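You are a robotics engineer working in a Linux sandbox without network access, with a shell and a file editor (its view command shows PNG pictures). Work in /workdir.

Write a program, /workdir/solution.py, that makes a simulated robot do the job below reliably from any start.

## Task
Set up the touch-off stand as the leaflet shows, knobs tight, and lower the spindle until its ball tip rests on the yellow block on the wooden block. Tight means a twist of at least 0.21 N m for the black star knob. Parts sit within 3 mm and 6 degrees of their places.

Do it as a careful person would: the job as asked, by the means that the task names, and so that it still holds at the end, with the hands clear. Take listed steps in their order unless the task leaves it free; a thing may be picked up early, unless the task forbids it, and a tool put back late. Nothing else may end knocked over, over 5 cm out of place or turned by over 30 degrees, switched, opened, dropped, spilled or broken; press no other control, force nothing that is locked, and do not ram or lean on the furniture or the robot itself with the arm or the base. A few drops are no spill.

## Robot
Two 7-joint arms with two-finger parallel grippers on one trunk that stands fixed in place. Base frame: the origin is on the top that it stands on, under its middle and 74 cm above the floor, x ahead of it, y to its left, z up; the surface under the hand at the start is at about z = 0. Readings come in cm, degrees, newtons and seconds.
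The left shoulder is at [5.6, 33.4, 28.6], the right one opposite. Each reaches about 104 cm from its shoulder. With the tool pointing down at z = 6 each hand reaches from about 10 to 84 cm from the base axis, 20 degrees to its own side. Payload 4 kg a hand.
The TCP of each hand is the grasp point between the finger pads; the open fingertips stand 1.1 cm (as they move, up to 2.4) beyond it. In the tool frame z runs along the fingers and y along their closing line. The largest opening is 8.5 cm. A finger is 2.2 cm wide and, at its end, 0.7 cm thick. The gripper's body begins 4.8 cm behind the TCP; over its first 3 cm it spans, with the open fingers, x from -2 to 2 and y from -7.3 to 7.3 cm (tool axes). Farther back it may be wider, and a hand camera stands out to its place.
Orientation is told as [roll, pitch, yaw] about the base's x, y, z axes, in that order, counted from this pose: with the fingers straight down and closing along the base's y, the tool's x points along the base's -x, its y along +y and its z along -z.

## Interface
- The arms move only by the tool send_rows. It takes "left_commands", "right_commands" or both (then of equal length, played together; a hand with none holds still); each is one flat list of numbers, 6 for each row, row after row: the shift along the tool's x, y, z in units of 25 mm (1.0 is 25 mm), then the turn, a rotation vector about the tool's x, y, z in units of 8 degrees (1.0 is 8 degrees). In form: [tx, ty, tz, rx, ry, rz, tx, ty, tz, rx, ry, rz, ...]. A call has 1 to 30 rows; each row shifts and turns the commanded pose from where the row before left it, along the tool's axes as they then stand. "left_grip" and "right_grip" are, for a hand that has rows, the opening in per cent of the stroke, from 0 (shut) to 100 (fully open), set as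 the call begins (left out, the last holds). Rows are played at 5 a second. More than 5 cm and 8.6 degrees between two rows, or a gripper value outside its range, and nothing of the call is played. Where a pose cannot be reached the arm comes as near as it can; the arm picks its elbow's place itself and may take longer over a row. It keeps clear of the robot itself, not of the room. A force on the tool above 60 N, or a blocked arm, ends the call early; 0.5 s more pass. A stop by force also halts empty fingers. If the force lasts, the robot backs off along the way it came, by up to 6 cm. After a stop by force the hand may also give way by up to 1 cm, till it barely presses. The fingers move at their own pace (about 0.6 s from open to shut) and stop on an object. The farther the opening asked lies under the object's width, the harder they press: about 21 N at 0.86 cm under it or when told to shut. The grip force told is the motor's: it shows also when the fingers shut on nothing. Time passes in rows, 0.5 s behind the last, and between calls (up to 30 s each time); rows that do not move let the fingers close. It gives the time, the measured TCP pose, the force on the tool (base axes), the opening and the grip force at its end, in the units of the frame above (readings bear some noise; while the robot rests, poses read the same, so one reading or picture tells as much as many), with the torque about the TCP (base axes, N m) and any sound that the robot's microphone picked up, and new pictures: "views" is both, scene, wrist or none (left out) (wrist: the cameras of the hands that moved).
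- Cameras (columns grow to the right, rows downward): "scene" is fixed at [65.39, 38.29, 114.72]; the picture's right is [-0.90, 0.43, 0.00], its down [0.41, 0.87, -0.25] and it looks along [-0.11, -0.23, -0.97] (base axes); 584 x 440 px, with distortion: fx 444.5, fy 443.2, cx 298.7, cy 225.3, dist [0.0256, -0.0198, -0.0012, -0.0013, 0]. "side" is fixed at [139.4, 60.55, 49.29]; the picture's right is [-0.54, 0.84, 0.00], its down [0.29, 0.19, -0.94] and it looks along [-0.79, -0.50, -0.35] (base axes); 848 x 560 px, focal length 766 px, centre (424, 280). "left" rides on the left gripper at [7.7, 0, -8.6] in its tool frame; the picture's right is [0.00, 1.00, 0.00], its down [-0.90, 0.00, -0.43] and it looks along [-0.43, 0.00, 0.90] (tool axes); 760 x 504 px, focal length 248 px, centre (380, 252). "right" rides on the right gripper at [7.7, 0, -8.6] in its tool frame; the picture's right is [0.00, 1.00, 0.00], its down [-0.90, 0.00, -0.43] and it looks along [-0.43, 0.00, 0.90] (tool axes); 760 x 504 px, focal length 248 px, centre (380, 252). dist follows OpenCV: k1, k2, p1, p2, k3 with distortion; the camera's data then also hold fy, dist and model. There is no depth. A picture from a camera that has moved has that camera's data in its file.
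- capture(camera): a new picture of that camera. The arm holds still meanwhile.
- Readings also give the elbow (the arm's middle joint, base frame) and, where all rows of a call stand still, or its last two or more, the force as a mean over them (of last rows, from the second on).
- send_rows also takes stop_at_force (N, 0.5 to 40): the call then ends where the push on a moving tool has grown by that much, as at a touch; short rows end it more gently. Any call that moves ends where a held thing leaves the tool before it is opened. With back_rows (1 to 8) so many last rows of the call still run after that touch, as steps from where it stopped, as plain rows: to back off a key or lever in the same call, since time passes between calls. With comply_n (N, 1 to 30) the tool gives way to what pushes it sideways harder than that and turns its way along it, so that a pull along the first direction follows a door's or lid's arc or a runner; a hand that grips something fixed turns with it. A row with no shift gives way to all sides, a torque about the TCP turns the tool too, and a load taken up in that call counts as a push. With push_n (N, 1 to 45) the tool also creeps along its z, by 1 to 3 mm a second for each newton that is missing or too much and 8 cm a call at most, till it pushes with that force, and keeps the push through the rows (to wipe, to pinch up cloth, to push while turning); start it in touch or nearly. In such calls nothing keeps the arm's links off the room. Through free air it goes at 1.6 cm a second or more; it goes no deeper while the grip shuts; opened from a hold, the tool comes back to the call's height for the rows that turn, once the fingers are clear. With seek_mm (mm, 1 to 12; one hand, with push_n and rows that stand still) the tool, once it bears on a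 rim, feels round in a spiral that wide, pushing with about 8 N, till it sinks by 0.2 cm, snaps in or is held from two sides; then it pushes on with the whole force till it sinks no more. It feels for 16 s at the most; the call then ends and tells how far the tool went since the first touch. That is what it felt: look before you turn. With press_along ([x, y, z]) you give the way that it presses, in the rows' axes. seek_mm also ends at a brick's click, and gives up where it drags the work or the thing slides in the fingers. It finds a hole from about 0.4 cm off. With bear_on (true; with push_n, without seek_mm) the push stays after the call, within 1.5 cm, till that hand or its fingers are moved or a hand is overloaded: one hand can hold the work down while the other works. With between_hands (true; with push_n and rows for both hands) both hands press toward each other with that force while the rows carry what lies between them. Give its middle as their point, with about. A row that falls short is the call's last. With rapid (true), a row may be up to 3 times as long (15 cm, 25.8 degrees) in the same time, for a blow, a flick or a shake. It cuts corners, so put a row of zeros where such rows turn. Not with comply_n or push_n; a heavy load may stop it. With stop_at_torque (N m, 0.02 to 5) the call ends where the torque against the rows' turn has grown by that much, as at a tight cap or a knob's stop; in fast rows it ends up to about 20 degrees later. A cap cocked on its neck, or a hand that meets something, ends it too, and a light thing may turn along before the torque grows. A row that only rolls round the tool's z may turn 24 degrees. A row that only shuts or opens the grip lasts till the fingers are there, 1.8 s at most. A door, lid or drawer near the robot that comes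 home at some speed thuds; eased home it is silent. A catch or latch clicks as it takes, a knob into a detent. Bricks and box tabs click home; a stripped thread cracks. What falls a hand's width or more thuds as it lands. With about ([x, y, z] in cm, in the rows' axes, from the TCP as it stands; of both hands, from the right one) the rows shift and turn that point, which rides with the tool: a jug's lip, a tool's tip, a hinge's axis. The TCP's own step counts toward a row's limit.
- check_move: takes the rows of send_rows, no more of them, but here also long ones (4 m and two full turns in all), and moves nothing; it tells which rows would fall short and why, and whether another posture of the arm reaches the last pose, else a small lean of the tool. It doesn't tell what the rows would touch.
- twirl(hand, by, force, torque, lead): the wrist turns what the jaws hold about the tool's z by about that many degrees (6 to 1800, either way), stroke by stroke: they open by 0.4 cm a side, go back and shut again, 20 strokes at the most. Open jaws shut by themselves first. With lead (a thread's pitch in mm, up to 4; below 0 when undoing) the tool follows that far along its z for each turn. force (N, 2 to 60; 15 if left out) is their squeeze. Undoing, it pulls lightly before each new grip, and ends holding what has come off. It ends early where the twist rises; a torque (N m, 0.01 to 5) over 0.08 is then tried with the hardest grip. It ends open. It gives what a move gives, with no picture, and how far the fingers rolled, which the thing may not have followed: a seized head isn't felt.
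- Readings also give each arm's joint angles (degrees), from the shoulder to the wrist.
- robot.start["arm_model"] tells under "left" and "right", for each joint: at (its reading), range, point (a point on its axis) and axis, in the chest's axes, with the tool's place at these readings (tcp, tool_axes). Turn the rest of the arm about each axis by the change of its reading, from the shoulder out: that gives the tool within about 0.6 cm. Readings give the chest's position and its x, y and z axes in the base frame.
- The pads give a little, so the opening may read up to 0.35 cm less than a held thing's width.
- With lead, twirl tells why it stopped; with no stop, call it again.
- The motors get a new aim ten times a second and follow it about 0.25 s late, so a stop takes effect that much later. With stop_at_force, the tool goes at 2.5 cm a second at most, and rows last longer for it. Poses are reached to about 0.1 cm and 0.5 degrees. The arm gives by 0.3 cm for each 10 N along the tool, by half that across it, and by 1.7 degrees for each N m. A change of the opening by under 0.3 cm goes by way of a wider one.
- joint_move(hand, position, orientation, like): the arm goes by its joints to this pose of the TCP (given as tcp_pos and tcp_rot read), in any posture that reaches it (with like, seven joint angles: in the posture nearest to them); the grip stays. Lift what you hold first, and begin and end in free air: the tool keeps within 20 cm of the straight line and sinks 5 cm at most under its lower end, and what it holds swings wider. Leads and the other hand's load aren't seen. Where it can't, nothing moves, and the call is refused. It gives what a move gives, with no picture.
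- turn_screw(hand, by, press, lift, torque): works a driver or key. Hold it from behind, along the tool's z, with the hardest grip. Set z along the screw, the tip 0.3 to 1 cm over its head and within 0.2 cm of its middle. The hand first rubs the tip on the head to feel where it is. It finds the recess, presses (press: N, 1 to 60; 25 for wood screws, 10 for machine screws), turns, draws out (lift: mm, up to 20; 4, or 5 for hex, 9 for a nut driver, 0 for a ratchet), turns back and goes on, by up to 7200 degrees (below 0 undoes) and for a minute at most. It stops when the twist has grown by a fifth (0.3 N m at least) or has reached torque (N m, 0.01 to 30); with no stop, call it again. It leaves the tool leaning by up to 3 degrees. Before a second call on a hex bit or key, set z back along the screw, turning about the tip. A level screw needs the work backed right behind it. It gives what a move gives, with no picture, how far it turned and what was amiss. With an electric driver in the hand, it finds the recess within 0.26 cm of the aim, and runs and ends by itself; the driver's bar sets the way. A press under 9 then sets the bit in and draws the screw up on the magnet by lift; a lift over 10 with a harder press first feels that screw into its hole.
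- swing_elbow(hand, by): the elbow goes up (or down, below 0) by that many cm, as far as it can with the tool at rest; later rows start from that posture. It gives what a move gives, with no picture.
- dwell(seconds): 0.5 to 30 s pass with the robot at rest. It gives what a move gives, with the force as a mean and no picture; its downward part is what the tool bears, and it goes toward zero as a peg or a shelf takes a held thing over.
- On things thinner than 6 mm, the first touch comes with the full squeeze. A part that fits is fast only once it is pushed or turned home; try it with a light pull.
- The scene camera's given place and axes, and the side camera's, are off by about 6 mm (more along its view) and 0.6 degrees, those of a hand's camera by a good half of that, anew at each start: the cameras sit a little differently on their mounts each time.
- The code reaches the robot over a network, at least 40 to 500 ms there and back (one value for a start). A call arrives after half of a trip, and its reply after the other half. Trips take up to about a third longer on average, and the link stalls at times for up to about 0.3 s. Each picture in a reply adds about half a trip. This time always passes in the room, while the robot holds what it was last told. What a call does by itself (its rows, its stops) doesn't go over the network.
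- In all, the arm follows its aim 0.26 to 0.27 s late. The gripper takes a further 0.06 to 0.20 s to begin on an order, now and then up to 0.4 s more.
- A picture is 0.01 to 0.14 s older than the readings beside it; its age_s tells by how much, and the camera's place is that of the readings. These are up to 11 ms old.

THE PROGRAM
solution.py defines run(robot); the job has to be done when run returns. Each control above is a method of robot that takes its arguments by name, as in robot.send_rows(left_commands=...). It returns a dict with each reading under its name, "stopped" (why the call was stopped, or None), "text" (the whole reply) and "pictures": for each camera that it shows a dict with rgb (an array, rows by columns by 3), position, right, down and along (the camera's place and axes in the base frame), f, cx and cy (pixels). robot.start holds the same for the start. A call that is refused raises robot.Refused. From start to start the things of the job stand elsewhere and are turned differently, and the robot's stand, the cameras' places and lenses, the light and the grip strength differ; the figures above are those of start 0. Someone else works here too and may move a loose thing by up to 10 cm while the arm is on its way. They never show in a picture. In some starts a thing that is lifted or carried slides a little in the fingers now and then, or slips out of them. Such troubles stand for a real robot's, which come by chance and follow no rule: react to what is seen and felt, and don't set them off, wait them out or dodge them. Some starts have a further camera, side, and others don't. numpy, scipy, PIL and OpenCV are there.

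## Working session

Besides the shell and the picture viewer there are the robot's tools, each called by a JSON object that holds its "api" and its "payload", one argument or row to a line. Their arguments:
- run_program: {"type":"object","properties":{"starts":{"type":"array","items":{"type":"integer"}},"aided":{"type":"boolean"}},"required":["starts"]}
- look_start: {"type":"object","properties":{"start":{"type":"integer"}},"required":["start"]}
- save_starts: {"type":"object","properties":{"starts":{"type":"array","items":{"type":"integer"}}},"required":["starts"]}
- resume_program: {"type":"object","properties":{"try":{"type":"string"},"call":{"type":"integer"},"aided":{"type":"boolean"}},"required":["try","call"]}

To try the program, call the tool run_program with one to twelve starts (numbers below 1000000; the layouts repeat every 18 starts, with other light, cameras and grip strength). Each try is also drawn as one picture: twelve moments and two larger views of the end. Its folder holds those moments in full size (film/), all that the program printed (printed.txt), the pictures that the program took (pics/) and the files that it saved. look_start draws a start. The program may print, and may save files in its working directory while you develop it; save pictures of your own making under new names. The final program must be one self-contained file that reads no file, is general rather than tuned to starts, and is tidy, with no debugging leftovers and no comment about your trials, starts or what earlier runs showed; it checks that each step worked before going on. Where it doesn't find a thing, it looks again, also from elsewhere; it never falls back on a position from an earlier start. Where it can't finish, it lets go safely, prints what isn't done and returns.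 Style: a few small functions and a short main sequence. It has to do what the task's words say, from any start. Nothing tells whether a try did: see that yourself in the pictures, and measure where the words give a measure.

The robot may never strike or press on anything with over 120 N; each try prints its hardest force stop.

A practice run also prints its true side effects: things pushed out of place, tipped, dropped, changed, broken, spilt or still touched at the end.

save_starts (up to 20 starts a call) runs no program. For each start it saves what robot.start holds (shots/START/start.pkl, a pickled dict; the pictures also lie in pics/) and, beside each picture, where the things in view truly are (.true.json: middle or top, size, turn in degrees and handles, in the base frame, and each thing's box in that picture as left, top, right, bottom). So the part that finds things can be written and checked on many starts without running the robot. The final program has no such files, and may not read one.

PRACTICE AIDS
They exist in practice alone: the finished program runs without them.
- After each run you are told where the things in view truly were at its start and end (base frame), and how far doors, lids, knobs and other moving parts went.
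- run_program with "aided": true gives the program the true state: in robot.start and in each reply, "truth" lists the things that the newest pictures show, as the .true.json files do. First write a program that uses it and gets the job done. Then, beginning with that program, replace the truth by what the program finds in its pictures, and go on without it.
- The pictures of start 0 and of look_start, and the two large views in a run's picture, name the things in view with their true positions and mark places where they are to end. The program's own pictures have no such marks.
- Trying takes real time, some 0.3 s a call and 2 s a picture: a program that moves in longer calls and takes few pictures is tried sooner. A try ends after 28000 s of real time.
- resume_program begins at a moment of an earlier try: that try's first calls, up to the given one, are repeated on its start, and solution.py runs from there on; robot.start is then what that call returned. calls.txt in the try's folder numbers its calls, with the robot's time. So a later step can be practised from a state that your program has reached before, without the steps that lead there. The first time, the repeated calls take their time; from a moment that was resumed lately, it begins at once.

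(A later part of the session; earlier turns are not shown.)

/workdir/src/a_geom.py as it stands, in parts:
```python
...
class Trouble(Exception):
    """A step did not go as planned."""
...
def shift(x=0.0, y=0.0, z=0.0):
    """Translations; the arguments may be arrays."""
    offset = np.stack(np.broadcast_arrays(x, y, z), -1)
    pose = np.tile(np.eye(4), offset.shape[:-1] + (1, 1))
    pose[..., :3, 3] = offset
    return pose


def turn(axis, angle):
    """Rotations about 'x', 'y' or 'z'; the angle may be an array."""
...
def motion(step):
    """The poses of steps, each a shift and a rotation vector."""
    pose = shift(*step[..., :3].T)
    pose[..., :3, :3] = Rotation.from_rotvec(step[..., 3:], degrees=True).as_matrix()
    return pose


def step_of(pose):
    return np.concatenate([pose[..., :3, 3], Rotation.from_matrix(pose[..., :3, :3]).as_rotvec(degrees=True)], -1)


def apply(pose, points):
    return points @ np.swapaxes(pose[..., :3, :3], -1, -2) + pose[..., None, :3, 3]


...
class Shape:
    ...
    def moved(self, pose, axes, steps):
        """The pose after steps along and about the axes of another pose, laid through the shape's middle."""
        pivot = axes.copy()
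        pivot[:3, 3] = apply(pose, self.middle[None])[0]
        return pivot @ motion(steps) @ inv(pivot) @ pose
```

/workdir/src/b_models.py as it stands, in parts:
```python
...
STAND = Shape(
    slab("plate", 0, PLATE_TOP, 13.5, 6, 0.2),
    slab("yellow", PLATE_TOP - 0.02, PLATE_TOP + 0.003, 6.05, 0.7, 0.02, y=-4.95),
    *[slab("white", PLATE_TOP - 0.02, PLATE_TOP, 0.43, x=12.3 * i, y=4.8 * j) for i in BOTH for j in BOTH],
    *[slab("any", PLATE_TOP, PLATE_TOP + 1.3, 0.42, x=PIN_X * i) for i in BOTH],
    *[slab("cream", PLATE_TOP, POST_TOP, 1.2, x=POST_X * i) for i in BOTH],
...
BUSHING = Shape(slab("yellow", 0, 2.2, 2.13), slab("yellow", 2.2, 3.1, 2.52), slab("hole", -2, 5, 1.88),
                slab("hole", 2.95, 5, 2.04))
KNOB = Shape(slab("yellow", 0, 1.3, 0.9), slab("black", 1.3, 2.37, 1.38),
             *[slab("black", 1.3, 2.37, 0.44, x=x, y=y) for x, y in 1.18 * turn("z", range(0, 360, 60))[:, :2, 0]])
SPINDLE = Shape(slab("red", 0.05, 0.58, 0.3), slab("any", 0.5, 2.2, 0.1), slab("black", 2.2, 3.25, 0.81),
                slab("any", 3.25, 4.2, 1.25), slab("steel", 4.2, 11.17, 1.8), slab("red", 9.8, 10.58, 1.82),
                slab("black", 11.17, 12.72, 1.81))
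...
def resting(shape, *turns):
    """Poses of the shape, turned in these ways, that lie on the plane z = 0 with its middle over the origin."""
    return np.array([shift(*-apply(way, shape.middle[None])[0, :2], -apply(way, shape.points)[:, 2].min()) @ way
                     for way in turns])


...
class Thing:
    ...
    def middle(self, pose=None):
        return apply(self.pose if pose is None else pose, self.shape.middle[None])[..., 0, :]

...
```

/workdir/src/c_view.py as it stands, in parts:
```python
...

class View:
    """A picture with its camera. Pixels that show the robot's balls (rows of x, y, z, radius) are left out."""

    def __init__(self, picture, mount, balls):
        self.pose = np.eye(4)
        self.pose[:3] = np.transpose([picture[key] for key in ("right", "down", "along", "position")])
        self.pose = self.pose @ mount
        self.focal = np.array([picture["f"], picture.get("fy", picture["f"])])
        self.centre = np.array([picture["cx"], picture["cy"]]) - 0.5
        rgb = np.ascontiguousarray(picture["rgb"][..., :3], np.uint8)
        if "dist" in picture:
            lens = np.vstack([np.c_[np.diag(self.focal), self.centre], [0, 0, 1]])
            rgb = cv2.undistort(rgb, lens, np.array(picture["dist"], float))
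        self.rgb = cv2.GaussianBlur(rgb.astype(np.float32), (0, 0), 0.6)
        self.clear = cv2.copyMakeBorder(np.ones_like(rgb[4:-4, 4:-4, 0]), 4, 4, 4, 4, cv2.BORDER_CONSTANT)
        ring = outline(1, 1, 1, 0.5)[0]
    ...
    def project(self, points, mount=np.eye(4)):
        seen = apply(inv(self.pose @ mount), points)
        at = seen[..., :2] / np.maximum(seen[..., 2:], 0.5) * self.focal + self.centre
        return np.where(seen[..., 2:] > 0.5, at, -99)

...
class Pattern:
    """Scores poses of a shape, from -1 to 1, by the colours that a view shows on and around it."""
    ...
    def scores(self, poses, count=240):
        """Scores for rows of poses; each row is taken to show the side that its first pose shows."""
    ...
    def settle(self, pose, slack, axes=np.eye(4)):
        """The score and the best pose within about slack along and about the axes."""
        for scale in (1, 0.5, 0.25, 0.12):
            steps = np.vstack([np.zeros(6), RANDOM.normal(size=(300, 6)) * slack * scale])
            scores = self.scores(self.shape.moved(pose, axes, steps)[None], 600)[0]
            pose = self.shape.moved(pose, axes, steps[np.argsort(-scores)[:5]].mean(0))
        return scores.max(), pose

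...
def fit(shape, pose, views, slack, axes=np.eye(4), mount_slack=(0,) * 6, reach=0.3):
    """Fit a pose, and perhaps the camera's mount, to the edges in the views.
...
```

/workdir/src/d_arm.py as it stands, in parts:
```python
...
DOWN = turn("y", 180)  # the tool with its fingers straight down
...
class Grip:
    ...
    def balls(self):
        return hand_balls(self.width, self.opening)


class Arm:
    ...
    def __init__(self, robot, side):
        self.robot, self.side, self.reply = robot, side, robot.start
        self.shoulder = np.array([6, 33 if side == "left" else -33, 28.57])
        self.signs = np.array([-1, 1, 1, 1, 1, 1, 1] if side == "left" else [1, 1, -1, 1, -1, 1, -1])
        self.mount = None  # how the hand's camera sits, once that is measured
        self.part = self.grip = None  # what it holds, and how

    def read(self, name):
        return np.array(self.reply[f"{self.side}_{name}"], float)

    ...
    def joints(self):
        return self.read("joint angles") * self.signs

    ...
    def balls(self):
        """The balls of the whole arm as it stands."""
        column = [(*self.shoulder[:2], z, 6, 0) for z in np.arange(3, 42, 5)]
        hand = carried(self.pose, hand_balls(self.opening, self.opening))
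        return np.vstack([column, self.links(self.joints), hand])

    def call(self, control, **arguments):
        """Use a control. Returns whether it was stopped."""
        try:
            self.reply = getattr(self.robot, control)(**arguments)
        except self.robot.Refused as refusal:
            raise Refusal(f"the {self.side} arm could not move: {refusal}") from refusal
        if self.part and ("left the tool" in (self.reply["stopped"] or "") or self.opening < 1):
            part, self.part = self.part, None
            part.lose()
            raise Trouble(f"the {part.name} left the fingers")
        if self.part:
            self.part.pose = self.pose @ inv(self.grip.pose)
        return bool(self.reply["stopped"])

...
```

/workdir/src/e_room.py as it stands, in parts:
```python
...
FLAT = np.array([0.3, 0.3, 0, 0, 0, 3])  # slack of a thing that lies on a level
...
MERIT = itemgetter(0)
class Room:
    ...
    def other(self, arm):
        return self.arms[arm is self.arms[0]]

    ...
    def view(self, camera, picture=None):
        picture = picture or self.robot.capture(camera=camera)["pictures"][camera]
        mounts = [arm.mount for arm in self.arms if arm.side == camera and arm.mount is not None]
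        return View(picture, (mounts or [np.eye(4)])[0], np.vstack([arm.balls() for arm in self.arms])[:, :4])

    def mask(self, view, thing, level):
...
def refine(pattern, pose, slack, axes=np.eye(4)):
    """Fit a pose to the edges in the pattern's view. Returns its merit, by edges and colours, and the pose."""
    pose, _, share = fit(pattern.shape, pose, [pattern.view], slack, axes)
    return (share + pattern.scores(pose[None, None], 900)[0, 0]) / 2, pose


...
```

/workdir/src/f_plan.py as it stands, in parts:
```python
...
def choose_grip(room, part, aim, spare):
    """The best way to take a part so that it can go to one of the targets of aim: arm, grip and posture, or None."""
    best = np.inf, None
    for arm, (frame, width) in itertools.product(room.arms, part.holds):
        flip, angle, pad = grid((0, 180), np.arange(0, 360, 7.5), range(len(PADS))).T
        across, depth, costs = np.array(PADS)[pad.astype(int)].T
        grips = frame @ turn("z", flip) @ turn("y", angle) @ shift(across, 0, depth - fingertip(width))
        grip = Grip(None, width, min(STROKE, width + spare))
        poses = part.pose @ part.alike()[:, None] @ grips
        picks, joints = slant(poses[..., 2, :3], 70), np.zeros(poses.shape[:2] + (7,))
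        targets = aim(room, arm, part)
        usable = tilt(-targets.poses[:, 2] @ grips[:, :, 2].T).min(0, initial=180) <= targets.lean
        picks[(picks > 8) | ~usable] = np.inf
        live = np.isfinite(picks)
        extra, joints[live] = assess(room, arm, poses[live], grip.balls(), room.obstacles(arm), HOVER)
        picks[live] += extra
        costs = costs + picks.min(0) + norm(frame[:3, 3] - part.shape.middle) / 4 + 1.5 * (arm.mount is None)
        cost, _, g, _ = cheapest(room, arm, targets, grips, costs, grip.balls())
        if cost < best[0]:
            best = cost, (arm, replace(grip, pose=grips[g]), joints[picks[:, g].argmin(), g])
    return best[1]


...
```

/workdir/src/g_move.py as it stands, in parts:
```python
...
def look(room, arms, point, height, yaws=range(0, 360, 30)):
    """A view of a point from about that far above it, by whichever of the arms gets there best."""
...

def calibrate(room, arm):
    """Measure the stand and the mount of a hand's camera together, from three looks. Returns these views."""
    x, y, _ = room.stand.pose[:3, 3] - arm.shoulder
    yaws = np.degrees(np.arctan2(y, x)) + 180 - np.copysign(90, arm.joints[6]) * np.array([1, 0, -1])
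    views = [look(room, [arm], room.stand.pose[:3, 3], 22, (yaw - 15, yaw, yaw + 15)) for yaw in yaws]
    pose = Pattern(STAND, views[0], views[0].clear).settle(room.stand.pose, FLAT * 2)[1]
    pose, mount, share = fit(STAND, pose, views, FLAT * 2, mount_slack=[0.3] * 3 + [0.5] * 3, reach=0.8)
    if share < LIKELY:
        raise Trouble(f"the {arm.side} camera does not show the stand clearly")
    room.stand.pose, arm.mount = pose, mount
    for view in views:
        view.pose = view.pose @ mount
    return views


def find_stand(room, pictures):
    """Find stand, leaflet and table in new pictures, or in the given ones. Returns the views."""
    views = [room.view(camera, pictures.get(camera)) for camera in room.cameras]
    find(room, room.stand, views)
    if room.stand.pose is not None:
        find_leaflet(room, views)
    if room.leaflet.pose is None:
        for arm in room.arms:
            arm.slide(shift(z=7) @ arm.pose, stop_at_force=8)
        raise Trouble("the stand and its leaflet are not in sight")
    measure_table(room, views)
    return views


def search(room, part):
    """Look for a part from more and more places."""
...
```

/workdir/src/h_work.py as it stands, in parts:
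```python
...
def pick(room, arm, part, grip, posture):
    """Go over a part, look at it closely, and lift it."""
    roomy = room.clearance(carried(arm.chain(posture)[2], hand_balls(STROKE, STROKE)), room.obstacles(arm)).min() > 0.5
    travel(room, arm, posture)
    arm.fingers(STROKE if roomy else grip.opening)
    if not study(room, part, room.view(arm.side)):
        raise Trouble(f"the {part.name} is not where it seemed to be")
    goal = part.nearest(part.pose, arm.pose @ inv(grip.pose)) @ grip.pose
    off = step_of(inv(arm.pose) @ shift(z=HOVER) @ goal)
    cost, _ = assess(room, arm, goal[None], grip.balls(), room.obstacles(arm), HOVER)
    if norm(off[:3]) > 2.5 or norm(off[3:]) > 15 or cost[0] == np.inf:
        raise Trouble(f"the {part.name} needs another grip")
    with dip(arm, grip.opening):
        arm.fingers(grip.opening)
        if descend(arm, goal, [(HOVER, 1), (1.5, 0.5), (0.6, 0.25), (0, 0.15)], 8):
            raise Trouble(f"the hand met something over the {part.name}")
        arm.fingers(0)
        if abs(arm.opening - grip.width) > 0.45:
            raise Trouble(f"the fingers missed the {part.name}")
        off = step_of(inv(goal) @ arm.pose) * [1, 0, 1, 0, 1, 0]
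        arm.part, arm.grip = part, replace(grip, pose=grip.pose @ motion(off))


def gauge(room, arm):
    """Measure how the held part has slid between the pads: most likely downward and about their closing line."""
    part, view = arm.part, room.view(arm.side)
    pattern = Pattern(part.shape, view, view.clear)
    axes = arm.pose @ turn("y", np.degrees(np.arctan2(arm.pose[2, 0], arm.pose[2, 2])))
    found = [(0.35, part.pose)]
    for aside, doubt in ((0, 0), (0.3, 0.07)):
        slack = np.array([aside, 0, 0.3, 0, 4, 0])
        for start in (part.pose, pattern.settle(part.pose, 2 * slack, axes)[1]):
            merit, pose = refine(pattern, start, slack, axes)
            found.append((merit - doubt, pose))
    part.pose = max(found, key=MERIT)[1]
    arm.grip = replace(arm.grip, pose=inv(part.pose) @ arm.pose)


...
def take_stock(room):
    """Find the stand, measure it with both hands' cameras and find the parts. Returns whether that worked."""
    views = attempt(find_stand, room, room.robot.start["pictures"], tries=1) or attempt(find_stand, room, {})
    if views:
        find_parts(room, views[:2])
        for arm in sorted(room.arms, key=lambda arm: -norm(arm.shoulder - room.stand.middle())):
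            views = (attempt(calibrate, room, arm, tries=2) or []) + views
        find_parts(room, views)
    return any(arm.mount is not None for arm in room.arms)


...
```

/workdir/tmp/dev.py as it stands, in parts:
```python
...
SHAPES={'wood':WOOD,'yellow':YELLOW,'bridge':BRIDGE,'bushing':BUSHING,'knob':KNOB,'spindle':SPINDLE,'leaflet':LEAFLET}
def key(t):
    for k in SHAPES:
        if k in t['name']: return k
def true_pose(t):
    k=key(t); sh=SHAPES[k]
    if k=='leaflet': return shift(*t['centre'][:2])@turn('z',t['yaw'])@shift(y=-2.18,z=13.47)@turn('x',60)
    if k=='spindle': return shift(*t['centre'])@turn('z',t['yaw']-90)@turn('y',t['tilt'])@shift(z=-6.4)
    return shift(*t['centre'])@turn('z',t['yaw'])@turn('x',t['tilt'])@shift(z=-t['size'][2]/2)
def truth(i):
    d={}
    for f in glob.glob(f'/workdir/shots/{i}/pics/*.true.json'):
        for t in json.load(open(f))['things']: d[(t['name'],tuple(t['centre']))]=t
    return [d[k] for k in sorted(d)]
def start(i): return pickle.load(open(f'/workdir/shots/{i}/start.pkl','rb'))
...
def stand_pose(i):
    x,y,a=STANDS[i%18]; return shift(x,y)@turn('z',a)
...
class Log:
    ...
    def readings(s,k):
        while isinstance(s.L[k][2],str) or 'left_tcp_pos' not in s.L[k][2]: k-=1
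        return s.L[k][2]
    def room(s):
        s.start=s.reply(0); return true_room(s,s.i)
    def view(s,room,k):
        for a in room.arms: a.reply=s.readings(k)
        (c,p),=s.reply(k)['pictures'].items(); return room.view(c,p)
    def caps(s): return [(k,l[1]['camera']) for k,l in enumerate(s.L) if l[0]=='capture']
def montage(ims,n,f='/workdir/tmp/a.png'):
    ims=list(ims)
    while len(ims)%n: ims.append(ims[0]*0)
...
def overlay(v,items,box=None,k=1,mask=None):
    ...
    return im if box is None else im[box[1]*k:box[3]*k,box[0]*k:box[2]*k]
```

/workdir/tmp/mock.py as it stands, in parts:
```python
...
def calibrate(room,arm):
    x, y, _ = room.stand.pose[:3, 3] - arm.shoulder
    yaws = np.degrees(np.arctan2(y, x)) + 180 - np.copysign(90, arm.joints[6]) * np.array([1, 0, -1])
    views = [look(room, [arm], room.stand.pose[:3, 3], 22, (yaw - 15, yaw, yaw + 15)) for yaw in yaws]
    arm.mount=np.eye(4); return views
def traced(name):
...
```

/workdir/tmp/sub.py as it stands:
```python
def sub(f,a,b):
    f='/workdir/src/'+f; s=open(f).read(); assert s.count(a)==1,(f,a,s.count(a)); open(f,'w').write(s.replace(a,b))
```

```bash
cd /workdir; cat > tmp/t20.py <<'E'
exec(open('/workdir/tmp/dev.py').read())
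np.set_printoptions(precision=3)
for name in ('008_start0','008_start3'):
    g=Log(name); room=g.room()
    for side in ('left','right'):
        arm=room.arms[side=='right']; A=[];B=[]
        for k,c in [(0,side)]+g.caps()[:90]:
            if c!=side: continue
            p=g.L[k][2]['pictures'][c]; arm.reply=g.readings(k); C=np.eye(4); C[:3]=np.transpose([p[q] for q in ("right","down","along","position")]); A.append(arm.pose); B.append(C)
        A=np.array(A);B=np.array(B)
        from scipy.optimize import least_squares
        M0=inv(A[0])@B[0]
        def res(x,mode):
            T=A.copy()
            if mode: T[:,:3,:3]=motion(x[6:12])[:3,:3]@T[:,:3,:3]; T[:,:3,3]+=x[6:9]
            return (step_of(inv(T@M0@motion(x[:6]))@B)*[1,1,1,.3,.3,.3]).ravel()
        for mode in (0,1):
            r=least_squares(lambda x:np.r_[res(x,mode),x*1e-3],np.zeros(12)); print(name,side,len(A),mode,'rms',res(r.x,mode).reshape(-1,6).std(0),'mount',step_of(M0@motion(r.x[:6])),'bias',r.x[6:])
print(g.L[0][2]['pictures']['left'])
E
python3 tmp/t20.py
```

```text
008_start0 left 11 0 rms [0.037 0.058 0.03  0.015 0.016 0.01 ] mount [  7.668   0.006  -8.652 -19.961 -19.944  88.359] bias [0. 0. 0. 0. 0. 0.]
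008_start0 left 11 1 rms [0.015 0.017 0.019 0.006 0.009 0.01 ] mount [  7.709   0.018  -8.586 -19.975 -20.001  88.486] bias [-0.078 -0.008  0.052 -0.028 -0.065  0.132]
008_start0 right 4 0 rms [0.034 0.048 0.016 0.017 0.011 0.012] mount [  7.676   0.001  -8.726 -20.003 -19.996  88.358] bias [0. 0. 0. 0. 0. 0.]
008_start0 right 4 1 rms [0.006 0.02  0.007 0.004 0.006 0.009] mount [  7.683  -0.217  -3.9   -20.213 -19.613  86.62 ] bias [-0.049 -0.026  4.827 -0.024 -0.058 -1.772]
008_start3 left 24 0 rms [0.038 0.036 0.021 0.008 0.01  0.009] mount [  7.663  -0.012  -8.653 -19.978 -19.972  88.338] bias [0. 0. 0. 0. 0. 0.]
008_start3 left 24 1 rms [0.012 0.014 0.016 0.009 0.008 0.008] mount [  7.681   0.     -8.606 -19.983 -19.987  88.345] bias [-0.057 -0.006  0.037  0.007 -0.025  0.013]
008_start3 right 56 0 rms [0.043 0.037 0.022 0.013 0.011 0.011] mount [  7.684   0.003  -8.696 -19.975 -19.978  88.335] bias [0. 0. 0. 0. 0. 0.]
008_start3 right 56 1 rms [0.025 0.022 0.019 0.013 0.011 0.012] mount [  7.684  -0.001  -8.611 -19.977 -19.979  88.338] bias [-0.038 -0.03   0.084  0.004 -0.004  0.004]
{'position': array([28.85,  8.72, 44.99]), 'right': array([-0.,  1., -0.]), 'down': array([0.903, 0.   , 0.43 ]), 'along': array([ 0.43 ,  0.   , -0.903]), 'f': 248.5, 'cx': 380.0, 'cy': 252.0, 'age_s': 0.077}
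```

```bash
cd /workdir; python3 - <<'E'
exec(open('tmp/sub.py').read())
sub('c_view.py','''class View:
    """A picture with its camera. Pixels that show the robot's balls (rows of x, y, z, radius) are left out."""

    def __init__(self, picture, mount, balls):
        self.pose = np.eye(4)
        self.pose[:3] = np.transpose([picture[key] for key in ("right", "down", "along", "position")])
        self.pose = self.pose @ mount
''','''def camera_pose(picture):
    return np.vstack([np.transpose([picture[key] for key in ("right", "down", "along", "position")]), [0, 0, 0, 1]])


class View:
    """A picture with its camera's pose. Pixels that show the robot's balls (rows of x, y, z, radius) are left out."""

    def __init__(self, picture, pose, balls):
        self.pose = pose
''')
sub('d_arm.py','''        self.mount = None  # how the hand's camera sits, once that is measured
''','''        self.mount = inv(self.pose) @ camera_pose(robot.start["pictures"][side])  # how the hand's camera sits
        self.calibrated = False
''')
sub('e_room.py','''        mounts = [arm.mount for arm in self.arms if arm.side == camera and arm.mount is not None]
        return View(picture, (mounts or [np.eye(4)])[0], np.vstack([arm.balls() for arm in self.arms])[:, :4])
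''','''        pose = next((arm.pose @ arm.mount for arm in self.arms if arm.side == camera), camera_pose(picture))
        return View(picture, pose, np.vstack([arm.balls() for arm in self.arms])[:, :4])
''')
sub('f_plan.py','1.5 * (arm.mount is None)','9 * (not arm.calibrated)')
sub('g_move.py','room.stand.pose, arm.mount = pose, mount','room.stand.pose, arm.mount, arm.calibrated = pose, arm.mount @ mount, True')
sub('h_work.py','any(arm.mount is not None for','any(arm.calibrated for')
E
sed -i 's/arm.mount=np.eye(4); return views/arm.calibrated=True; return views/' tmp/mock.py
cat > tmp/t18.py <<'E'
exec(open('/workdir/tmp/dev.py').read())
for name in ('008_start0','008_start3'):
    g=Log(name); room=g.room(); caps=g.caps()
    if name.endswith('3'): caps=caps[4:]
    for grp in (caps[:3],caps[3:6]):
        vs=[g.view(room,k) for k,_ in grp]; print(name,grp)
        for off in ((0,0,0),(.5,-.4,.7),(-.5,.4,-.7),None):
            pose=shift(*(50,9.5) if g.i==0 else (60,-9.5))@turn('z',180*(g.i==0))
            if off: pose=Pattern(STAND,vs[0],vs[0].clear).settle(pose@shift(*off[:2])@turn('z',off[2]),FLAT*2)[1]
            p0=pose; out=''
            pose,mount,share=fit(STAND,pose,vs,FLAT*2,mount_slack=[.3]*3+[.5]*3,reach=.8)
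            print('  from',step_of(p0)[[0,1,5]],'->',step_of(pose)[[0,1,5]],step_of(mount),round(share,2))
E
python3 tmp/t18.py
```

```text
008_start0 [(4, 'right'), (7, 'right'), (10, 'right')]
  from [  50.18    9.48 -179.96] -> [ 49.97   9.5  179.85] [-0.05 -0.17  0.21  0.   -0.09 -0.03] 0.84
  from [  50.12    9.47 -179.97] -> [ 49.97   9.5  179.85] [-0.04 -0.17  0.21  0.   -0.09 -0.03] 0.84
  from [ 50.21   9.45 179.83] -> [ 49.97   9.5  179.85] [-0.04 -0.17  0.21  0.   -0.1  -0.03] 0.84
  from [ 50.    9.5 180. ] -> [ 49.97   9.5  179.85] [-0.04 -0.17  0.21  0.01 -0.1  -0.03] 0.84
008_start0 [(14, 'left'), (17, 'left'), (20, 'left')]
  from [ 49.36   9.34 179.74] -> [ 49.73   9.33 179.74] [-0.18  0.15 -0.15 -0.39 -0.15  0.  ] 0.59
  from [ 49.39   9.3  179.76] -> [ 49.8    9.33 179.7 ] [-0.23  0.17 -0.15 -0.47 -0.13  0.03] 0.58
  from [ 49.41   9.27 179.78] -> [ 49.79   9.32 179.7 ] [-0.21  0.16 -0.12 -0.44 -0.18 -0.  ] 0.61
  from [ 50.    9.5 180. ] -> [ 49.98   9.48 179.74] [-0.23  0.45 -0.04 -0.32 -0.22 -0.01] 0.88
008_start3 [(10, 'left'), (13, 'left'), (16, 'left')]
  from [ 60.06 -10.07   0.11] -> [60.01 -9.6   0.38] [ 0.26  0.34  0.16  0.07  0.13 -0.18] 0.72
  from [ 60.04 -10.08   0.17] -> [60.02 -9.61  0.34] [ 0.26  0.33  0.15  0.07  0.11 -0.14] 0.71
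  from [ 60.03 -10.05   0.15] -> [60.   -9.56  0.28] [ 0.23  0.35  0.16 -0.02  0.16 -0.06] 0.77
  from [60.  -9.5  0. ] -> [60.01 -9.5   0.01] [0.21 0.44 0.19 0.05 0.14 0.25] 0.87
008_start3 [(20, 'right'), (23, 'right'), (26, 'right')]
  from [60.08 -9.82 -0.55] -> [60.01 -9.52  0.09] [ 0.16  0.02 -0.21  0.43  0.02 -0.05] 0.9
  from [60.06 -9.88 -0.13] -> [60.01 -9.52  0.09] [ 0.16  0.03 -0.21  0.43  0.02 -0.05] 0.9
  from [60.04 -9.8  -0.48] -> [60.01 -9.52  0.09] [ 0.16  0.02 -0.21  0.43  0.02 -0.05] 0.9
  from [60.  -9.5  0. ] -> [60.01 -9.51  0.09] [ 0.16  0.03 -0.21  0.43  0.03 -0.05] 0.9
```

```bash
cd /workdir; python3 - <<'E'
exec(open('tmp/sub.py').read())
s=open('src/g_move.py').read()
a=s.index('def calibrate('); b=s.index('def find_stand(')
s=s[:a]+'''def fit_mount(stand, views):
    """The stand's pose and a change of the camera's mount that suit the views; the first and last face each other."""
    first, last = (Pattern(STAND, view, view.clear).settle(stand, FLAT * 2)[1] for view in (views[0], views[-1]))
    stand = first @ motion(step_of(inv(first) @ last) / 2)
    given, change = views[0].pose, inv(views[0].pose) @ stand @ inv(first) @ views[0].pose
    for reach in (0.8, 0.4):
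        for view in views:
            view.pose = view.pose @ change
        stand, change, share = fit(STAND, stand, views, FLAT * 2, mount_slack=[0.3] * 3 + [0.5] * 3, reach=reach)
    if share < 0.65:
        raise Trouble("the pictures do not show the stand clearly")
    return stand, inv(given) @ views[0].pose @ change


def calibrate(room, arm):
    """Measure the stand and the mount of a hand's camera together, from three looks. Returns these views."""
    x, y, _ = room.stand.pose[:3, 3] - arm.shoulder
    yaws = np.degrees(np.arctan2(y, x)) + 180 - np.copysign(90, arm.joints[6]) * np.array([1, 0, -1])
    views = [look(room, [arm], room.stand.pose[:3, 3], 22, (yaw - 10, yaw, yaw + 10)) for yaw in yaws]
    room.stand.pose, change = fit_mount(room.stand.pose, views)
    arm.mount, arm.calibrated = arm.mount @ change, True
    return views


'''+s[b:]
open('src/g_move.py','w').write(s)
E
cat >> tmp/dev.py <<'E'
def calibrated(name,skip=0):
    g=Log(name); room=g.room(); caps=g.caps()[skip:]
    for grp in (caps[:3],caps[3:6]):
        arm=room.arms[grp[0][1]=='right']; room.stand.pose,ch=fit_mount(stand_pose(g.i),[g.view(room,k) for k,_ in grp]); arm.mount=arm.mount@ch; arm.calibrated=True
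        print(name,arm.side,step_of(room.stand.pose)[[0,1,5]],step_of(ch))
    return g,room
def held_truth(g,k,arm,part):
    tt=[t for t in g.L[k][2]['truth'] if key(t) and SHAPES[key(t)] is part.shape]
    return min(tt,key=lambda t:norm(t['centre']-arm.pose[:3,3]))
E
cat > tmp/t21.py <<'E'
exec(open('/workdir/tmp/dev.py').read())
ims=[]
for name,skip,cases in (('008_start0',0,[(33,0),(40,0)]),('008_start3',4,[(39,0),(73,0),(92,1),(113,2)])):
    g,room=calibrated(name,skip)
    for k,pi in cases:
        v=g.view(room,k); arm=room.arms[g.L[k][1]['camera']=='right']; part=room.parts[pi]; t=held_truth(g,k,arm,part); T=true_pose(t)
        pat=Pattern(part.shape,v,v.clear); axes = arm.pose @ turn("y", np.degrees(np.arctan2(arm.pose[2, 0], arm.pose[2, 2])))
        m,P=refine(pat,T,np.array([.1,.1,.1,1,1,1]),axes)
        print(k,part.name,f'{m:.2f} colour {pat.scores(P[None,None],900)[0,0]:.2f}',part.middle(P)-t['centre'],step_of(inv(T)@P)[3:])
        ims.append(overlay(v,[(part.shape,P)],(250,130,510,390),2))
montage(ims,3)
E
python3 tmp/t21.py
```

```text
008_start0 right [ 49.97   9.5  179.97] [-0.06 -0.18  0.22 -0.01 -0.05 -0.14]
008_start0 left [ 49.98   9.48 179.86] [-0.26  0.46 -0.04 -0.31 -0.14 -0.11]
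33 wooden block 0.84 colour 0.81 [0.08 0.09 0.03] [-0.03  0.06 -0.41]
40 wooden block 0.85 colour 0.82 [ 0.01  0.06 -0.04] [-0.07  0.37 -0.36]
008_start3 left [60.01 -9.5  -0.16] [0.22 0.46 0.2  0.09 0.08 0.4 ]
008_start3 right [60.01 -9.52  0.05] [ 0.17  0.04 -0.21  0.46 -0.02 -0.02]
39 wooden block 0.83 colour 0.81 [ 0.08 -0.03  0.03] [-0.43 -0.31  0.22]
73 wooden block 0.72 colour 0.73 [-0.02  0.    0.02] [-0.1  -0.56 -0.01]
92 yellow block 0.82 colour 0.80 [-0.04  0.03  0.03] [0.17 0.68 0.35]
113 bridge 0.86 colour 0.91 [-0.   -0.05 -0.03] [0.   0.04 0.37]
```

View /workdir/tmp/a.png

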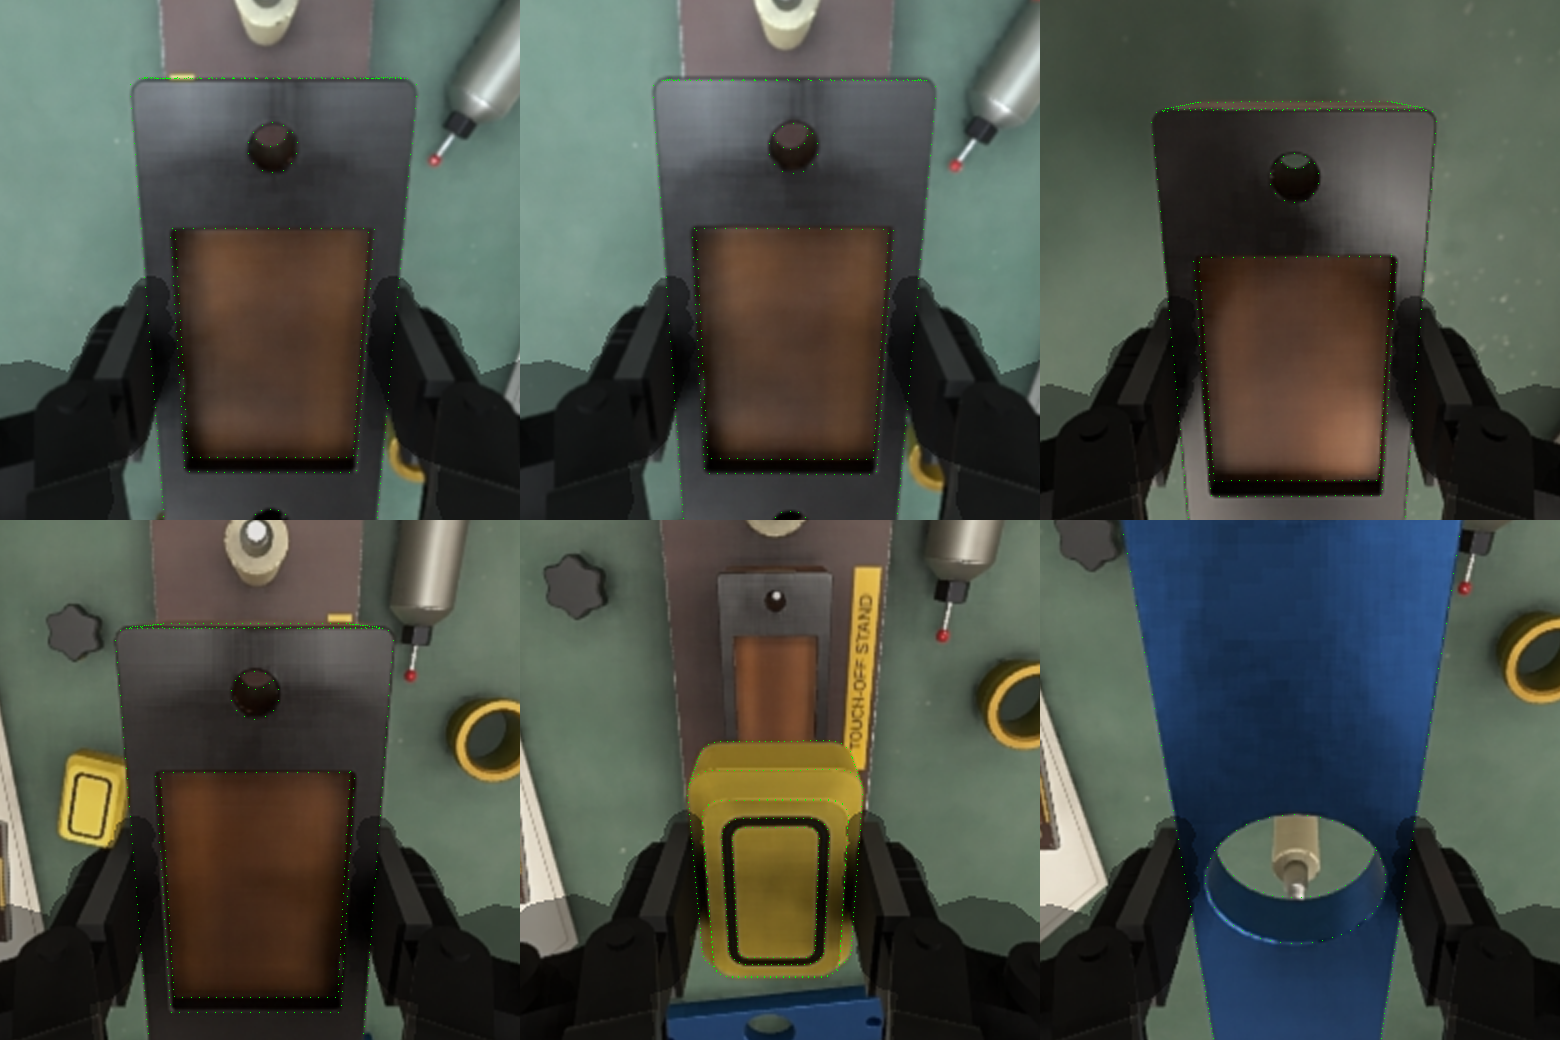

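```bash
cd /workdir; python3 - <<'E'
exec(open('tmp/sub.py').read())
sub('d_arm.py','''    def call(self, control''','''    def hold(self, part, grip, pose):
        """Note that a part is held, at this pose as far as the pads leave it free to lie so."""
        slide = step_of(inv(pose @ grip.pose) @ self.pose) * [1, 0, 1, 0, 1, 0]
        self.part, self.grip = part, replace(grip, pose=grip.pose @ motion(slide))
        part.pose = self.pose @ inv(self.grip.pose)

    def call(self, control''')
sub('h_work.py','''        off = step_of(inv(goal) @ arm.pose) * [1, 0, 1, 0, 1, 0]
        arm.part, arm.grip = part, replace(grip, pose=grip.pose @ motion(off))
''','''        arm.hold(part, grip, goal @ inv(grip.pose))
''')
sub('h_work.py','''    found = [(0.35, part.pose)]
    for aside, doubt in ((0, 0), (0.3, 0.07)):
        slack = np.array([aside, 0, 0.3, 0, 4, 0])
        for start in (part.pose, pattern.settle(part.pose, 2 * slack, axes)[1]):
            merit, pose = refine(pattern, start, slack, axes)
            found.append((merit - doubt, pose))
    part.pose = max(found, key=MERIT)[1]
    arm.grip = replace(arm.grip, pose=inv(part.pose) @ arm.pose)
''','''    found = [(0.35, part.pose)]
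    for aside, doubt in ((0, 0), (0.3, 0.05)):
        slack = np.array([aside, 0.05, 0.3, 0.3, 4, 0.3])
        for start in (part.pose, pattern.settle(part.pose, 2 * slack, axes)[1]):
            merit, pose = refine(pattern, start, slack, axes)
            found.append((merit - doubt - 0.03 * (start is not part.pose), pose))
    arm.hold(part, arm.grip, max(found, key=MERIT)[1])
''')
E
cat > tmp/t22.py <<'E'
exec(open('/workdir/tmp/dev.py').read())
M=[]; _r=refine
def refine(*a): r=_r(*a); M.append(r); return r
def test(tag,room,arm,part,v,t):
    T=true_pose(t)
    if part.shape is SPINDLE and T[0,2]<0: T=T@shift(z=12.8)@turn('x',180)
    if part.shape in(KNOB,BUSHING): T[:3,:3]=(arm.pose@DOWN)[:3,:3]; T[:3,3]=t['centre']-T[:3,:3]@part.shape.middle
    c=apply(inv(arm.pose)@T,part.shape.middle[None])[0]; T=arm.pose@shift(y=-c[1])@inv(arm.pose)@T
    room.view=lambda cam: v; out=[]
    for sl in ([0,0,0,0,0,0],[0,0,-.25,0,2,0],[0,0,-.6,0,-6,0],[.4,0,-.2,0,0,0]):
        P=part.shape.moved(T,arm.pose,np.array(sl,float)); part.pose=P; arm.part=part; arm.grip=Grip(inv(P)@arm.pose,4,5); gauge(room,arm)
        e=(part.middle()-t['centre'])@arm.pose[:3,:3]; out.append(f"{' '.join('%2.0f'%(m*100) for m,_ in M[-4:])} e{e[0]:5.2f}{e[2]:6.2f} r{step_of(inv(arm.pose)@part.pose@inv(T)@arm.pose)[4]:4.1f}")
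        if not any(sl): y=apply(inv(arm.pose)@M[-4][1],part.shape.middle[None])[0,1]
    print(tag.ljust(19),f"t{t['tilt']:<2} y{y:5.2f} |",' | '.join(out)); del room.view
for name,skip,cases in (('008_start0',0,[(33,0),(40,0)]),('008_start3',4,[(39,0),(73,0),(92,1),(113,2)])):
    g,room=calibrated(name,skip)
    for k,pi in cases:
        v=g.view(room,k); arm=room.arms[g.L[k][1]['camera']=='right']; part=room.parts[pi]; test(f'{name[-1]} {k} {part.name}',room,arm,part,v,held_truth(g,k,arm,part))
names={'wooden':0,'yellow':1,'bridge':2,'knob':3,'bushing':5,'spindle':6}
for r in ('004','006','007'):
    for l in pickle.load(open(f'runs/{r}_start3/log.pkl','rb')):
        w=l[0].split()
        if w[0] not in('lift','hover'): continue
        for a in room.arms: a.reply=l[3]
        part=room.parts[names[w[1]]]; v=room.view(l[1],l[2]); tt=[t for t in l[4] if SHAPES[key(t)] is part.shape]
        if arm.opening>1: test(r+' '+l[0],room,arm,part,v,min(tt,key=lambda t:norm(t['centre']-arm.pose[:3,3])))
E
python3 tmp/t22.py
```

```text
008_start0 right [ 49.97   9.5  179.97] [-0.06 -0.18  0.22 -0.01 -0.05 -0.14]
008_start0 left [ 49.98   9.48 179.86] [-0.26  0.46 -0.04 -0.31 -0.14 -0.11]
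0 33 wooden block   t0  y-0.02 | 82 81 83 83 e-0.01  0.05 r-0.5 | 69 79 83 82 e 0.09 -0.02 r-0.0 | 67 73 69 81 e 0.09 -0.02 r-0.2 | 59 57 84 82 e 0.09 -0.02 r-0.0
0 40 wooden block   t0  y-0.02 | 83 83 80 81 e-0.01  0.06 r-0.8 | 69 81 81 83 e-0.05  0.09 r-1.4 | 67 73 69 84 e 0.00  0.05 r-0.6 | 62 56 82 82 e 0.07 -0.00 r-0.8
008_start3 left [60.01 -9.5  -0.08] [0.22 0.46 0.2  0.09 0.1  0.34]
008_start3 right [60.01 -9.52  0.23] [ 0.15  0.04 -0.21  0.46  0.07 -0.19]
3 39 wooden block   t0  y 0.03 | 70 71 84 83 e-0.07 -0.03 r-0.3 | 76 76 84 82 e-0.07 -0.04 r-0.3 | 58 83 71 82 e-0.07 -0.03 r-0.3 | 60 53 62 84 e-0.07 -0.03 r-0.3
3 73 wooden block   t0  y 0.01 | 71 72 70 73 e 0.01 -0.06 r-0.4 | 72 73 69 71 e-0.03 -0.02 r-0.7 | 70 72 70 70 e-0.04 -0.30 r-4.0 | 54 60 74 73 e 0.05 -0.09 r-0.1
3 92 yellow block   t0  y 0.02 | 79 81 81 80 e-0.00 -0.07 r-0.6 | 79 79 81 68 e 0.00 -0.07 r-0.5 | 65 82 69 83 e 0.00 -0.07 r-0.9 | 69 68 81 77 e-0.04 -0.03 r-1.0
3 113 bridge        t0  y 0.01 | 85 85 85 85 e 0.00  0.02 r 0.0 | 82 82 79 85 e 0.03 -0.01 r 0.1 | 69 81 74 85 e 0.08 -0.01 r-0.1 | 64 66 65 86 e-0.03  0.06 r-0.1
004 lift wooden     t0  y 0.00 | 65 65 68 68 e-0.00 -0.03 r 0.2 | 66 66 69 68 e-0.00 -0.04 r 0.2 | 56 66 59 69 e-0.00 -0.04 r 0.2 | 56 49 62 69 e 0.03 -0.06 r 0.1
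004 hover wooden    t0  y 0.00 | 73 74 76 76 e-0.00 -0.07 r-0.0 | 73 72 76 74 e 0.00 -0.08 r 0.0 | 57 73 64 72 e 0.00 -0.09 r 0.0 | 55 44 64 72 e-0.04 -0.05 r-0.2
004 lift bushing    t0  y 0.00 | 85 85 85 85 e 0.00 -0.03 r-0.6 | 85 84 84 84 e-0.00 -0.03 r-0.5 | 54 86 63 83 e-0.00 -0.02 r-0.8 | 63 67 67 82 e-0.04  0.02 r-0.7
004 hover bushing   t0  y 0.01 | 77 78 79 79 e-0.00 -0.08 r-0.0 | 78 78 80 80 e 0.00 -0.08 r 0.0 | 49 79 60 80 e 0.00 -0.09 r-0.0 | 63 62 64 80 e-0.07 -0.00 r-0.6
004 lift spindle    t89 y-0.01 | 69 71 70 72 e 0.01 -0.06 r 0.8 | 69 71 69 68 e 0.02 -0.10 r 1.5 | 37 71 38 67 e 0.02 -0.11 r 1.6 | 54 55 59 70 e 0.01 -0.09 r 1.4
006 lift wooden     t0  y 0.00 | 72 71 69 69 e-0.00 -0.04 r 0.3 | 72 71 70 69 e 0.00 -0.04 r 0.4 | 56 70 60 70 e 0.00 -0.04 r 0.3 | 49 54 58 66 e-0.02 -0.03 r 0.3
006 hover wooden    t3  y 0.07 | 73 73 74 74 e 0.00 -0.05 r-2.3 | 73 74 66 74 e-0.00 -0.06 r-2.3 | 59 74 61 73 e-0.00 -0.05 r-2.4 | 55 53 62 73 e-0.00 -0.05 r-2.4
006 lift yellow     t0  y 0.02 | 81 80 80 82 e 0.00 -0.07 r-0.4 | 80 81 80 81 e 0.00 -0.07 r-0.2 | 71 81 71 81 e 0.00 -0.06 r-0.9 | 66 69 82 81 e 0.00 -0.07 r-0.5
006 hover yellow    t0  y 0.02 | 77 64 79 79 e 0.00 -0.07 r 0.2 | 76 61 79 79 e-0.00 -0.07 r 0.3 | 68 60 71 63 e-0.00 -0.20 r-2.5 | 59 62 61 79 e-0.08  0.02 r-1.2
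006 lift bridge     t1  y-0.00 | 82 81 87 86 e 0.06 -0.00 r-0.2 | 81 83 87 86 e 0.06 -0.01 r-0.2 | 81 82 87 86 e 0.07 -0.01 r-0.4 | 63 62 87 86 e 0.07 -0.01 r-0.2
006 hover bridge    t1  y 0.02 | 86 87 84 85 e-0.00 -0.09 r-0.6 | 86 87 87 85 e 0.00 -0.10 r-0.6 | 89 86 88 86 e 0.00 -0.11 r-0.8 | 66 67 85 87 e 0.05 -0.10 r-0.8
006 lift knob       t0  y 0.01 | 57 54 56 52 e 0.00  0.06 r-0.2 | 56 54 53 52 e 0.00  0.02 r 2.9 | 35 52 49 54 e 0.00  0.06 r 4.4 | 49 49 55 55 e 0.18 -0.23 r-0.7
006 hover knob      t0  y 0.01 | 56 48 54 51 e-0.00 -0.04 r-0.1 | 51 46 52 46 e 0.00 -0.08 r 3.1 | 49 45 55 47 e 0.16 -0.37 r-2.1 | 51 44 53 46 e 0.40 -0.48 r 2.2
006 lift spindle    t87 y 0.02 | 72 68 70 72 e 0.01 -0.12 r 1.0 | 70 67 70 68 e 0.02 -0.14 r 1.2 | 39 69 39 72 e 0.02 -0.16 r 1.6 | 56 51 62 70 e-0.01 -0.10 r 1.0
007 lift bridge     t0  y-0.01 | 86 86 87 87 e 0.00 -0.08 r-0.1 | 86 87 87 86 e 0.00 -0.08 r-0.1 | 87 86 87 87 e 0.00 -0.09 r-0.2 | 61 59 86 86 e 0.01 -0.09 r-0.3
007 lift bushing    t0  y 0.01 | 84 86 85 88 e-0.00 -0.01 r-0.5 | 83 85 85 87 e 0.00 -0.02 r-0.1 | 54 85 62 85 e 0.00 -0.00 r-0.7 | 63 67 84 88 e 0.00  0.00 r-1.0
007 lift knob       t0  y 0.02 | 58 54 58 50 e-0.00  0.09 r-0.3 | 55 54 52 51 e-0.00  0.06 r 2.6 | 32 54 41 51 e-0.00  0.09 r 4.1 | 52 52 53 53 e 0.40 -0.35 r 2.2
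```

```bash
cd /workdir; cat > tmp/t23.py <<'E'
exec(open('/workdir/tmp/dev.py').read())
g,room=calibrated('008_start3',4); arm=room.arms[1]; ims=[]; part=room.parts[3]
def add(v,T):
    pat=Pattern(KNOB,v,v.clear); m,P=refine(pat,T,np.array([.03,.03,.05,.3,.3,3]))
    if not part.shape.moved: pass
    c=v.project(part.middle(P)[None])[0].astype(int); print(round(m,2),round(pat.scores(P[None,None],900)[0,0],2),part.middle(P)-part.middle(T),step_of(inv(T)@P)[3:])
    v.rgb=255*(v.rgb/255).clip(0)**.55; ims.append(overlay(v,[(KNOB,P)],(c[0]-48,c[1]-48,c[0]+48,c[1]+48),5))
for r in ('006','007'):
    for l in pickle.load(open(f'runs/{r}_start3/log.pkl','rb')):
        if l[0] in('lift knob','hover knob'):
            for a in room.arms: a.reply=l[3]
            t=min([t for t in l[4] if 'knob' in t['name']],key=lambda t:norm(t['centre']-arm.pose[:3,3])); T=arm.pose@DOWN; T[:3,3]=t['centre']-T[:3,:3]@KNOB.middle
            add(room.view(l[1],l[2]),T)
for k in (124,157,160):
    v=g.view(room,k); t=min([t for t in g.L[k][2]['truth'] if 'knob' in t['name']],key=lambda t:-t['centre'][0]); print(t)
    if k==124: add(v,true_pose(t))
    else:
        pat=Pattern(KNOB,v,v.clear); s,P=max(pat.search(resting(KNOB,turn('y',65)),[np.array(t['centre'][:2])],0),key=MERIT); print(s,part.middle(P)); add(v,P)
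montage(ims,3)
print([t for t in truth(8) if 'knob' in t['name']])
E
python3 tmp/t23.py
```

```text
008_start3 left [60.01 -9.5   0.02] [0.21 0.47 0.2  0.1  0.13 0.24]
008_start3 right [60.01 -9.52  0.28] [ 0.14  0.04 -0.21  0.45  0.09 -0.23]
0.56 0.72 [ 0.01 -0.   -0.02] [-0.01 -0.01 -0.48]
0.55 0.68 [-0.01 -0.01  0.01] [-0.01 -0.01  0.64]
0.56 0.74 [ 0.01 -0.   -0.03] [-0.   -0.02  0.15]
{'name': 'black star knob', 'centre': [96.4, 0.3, 1.2], 'size': [3.2, 3.0, 2.4], 'yaw': -19.0, 'tilt': 0, 'foot_top_z': [0.0, 2.4]}
0.62 0.78 [ 0.   -0.02 -0.  ] [ 0.02  0.01 -0.73]
{'name': 'black star knob', 'centre': [96.0, -25.5, 1.3], 'size': [3.2, 3.0, 2.4], 'yaw': -46.0, 'tilt': 65, 'foot_top_z': [-1.1, 3.8]}
0.6771673764618004 [ 96.03 -25.5    1.42]
0.54 0.67 [-0.01  0.   -0.  ] [ 0.14 -0.   -0.07]
{'name': 'black star knob', 'centre': [96.0, -25.5, 1.3], 'size': [3.2, 3.0, 2.4], 'yaw': -46.0, 'tilt': 65, 'foot_top_z': [-1.1, 3.8]}
0.7280664075817556 [ 96.05 -25.48   1.42]
0.52 0.69 [-0.01  0.01 -0.  ] [ 0.47  0.   -0.22]
[{'name': 'black star knob', 'centre': [67.0, 7.2, 1.5], 'size': [3.2, 3.0, 2.4], 'yaw': -152.0, 'tilt': 91, 'foot_top_z': [-0.6, 3.7], 'box': [354, 315, 368, 330]}, {'name': 'black star knob', 'centre': [83.7, -4.2, 1.2], 'size': [3.2, 3.0, 2.4], 'yaw': 34.0, 'tilt': 0, 'foot_top_z': [0.0, 2.4], 'box': [311, 366, 325, 380]}]
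```

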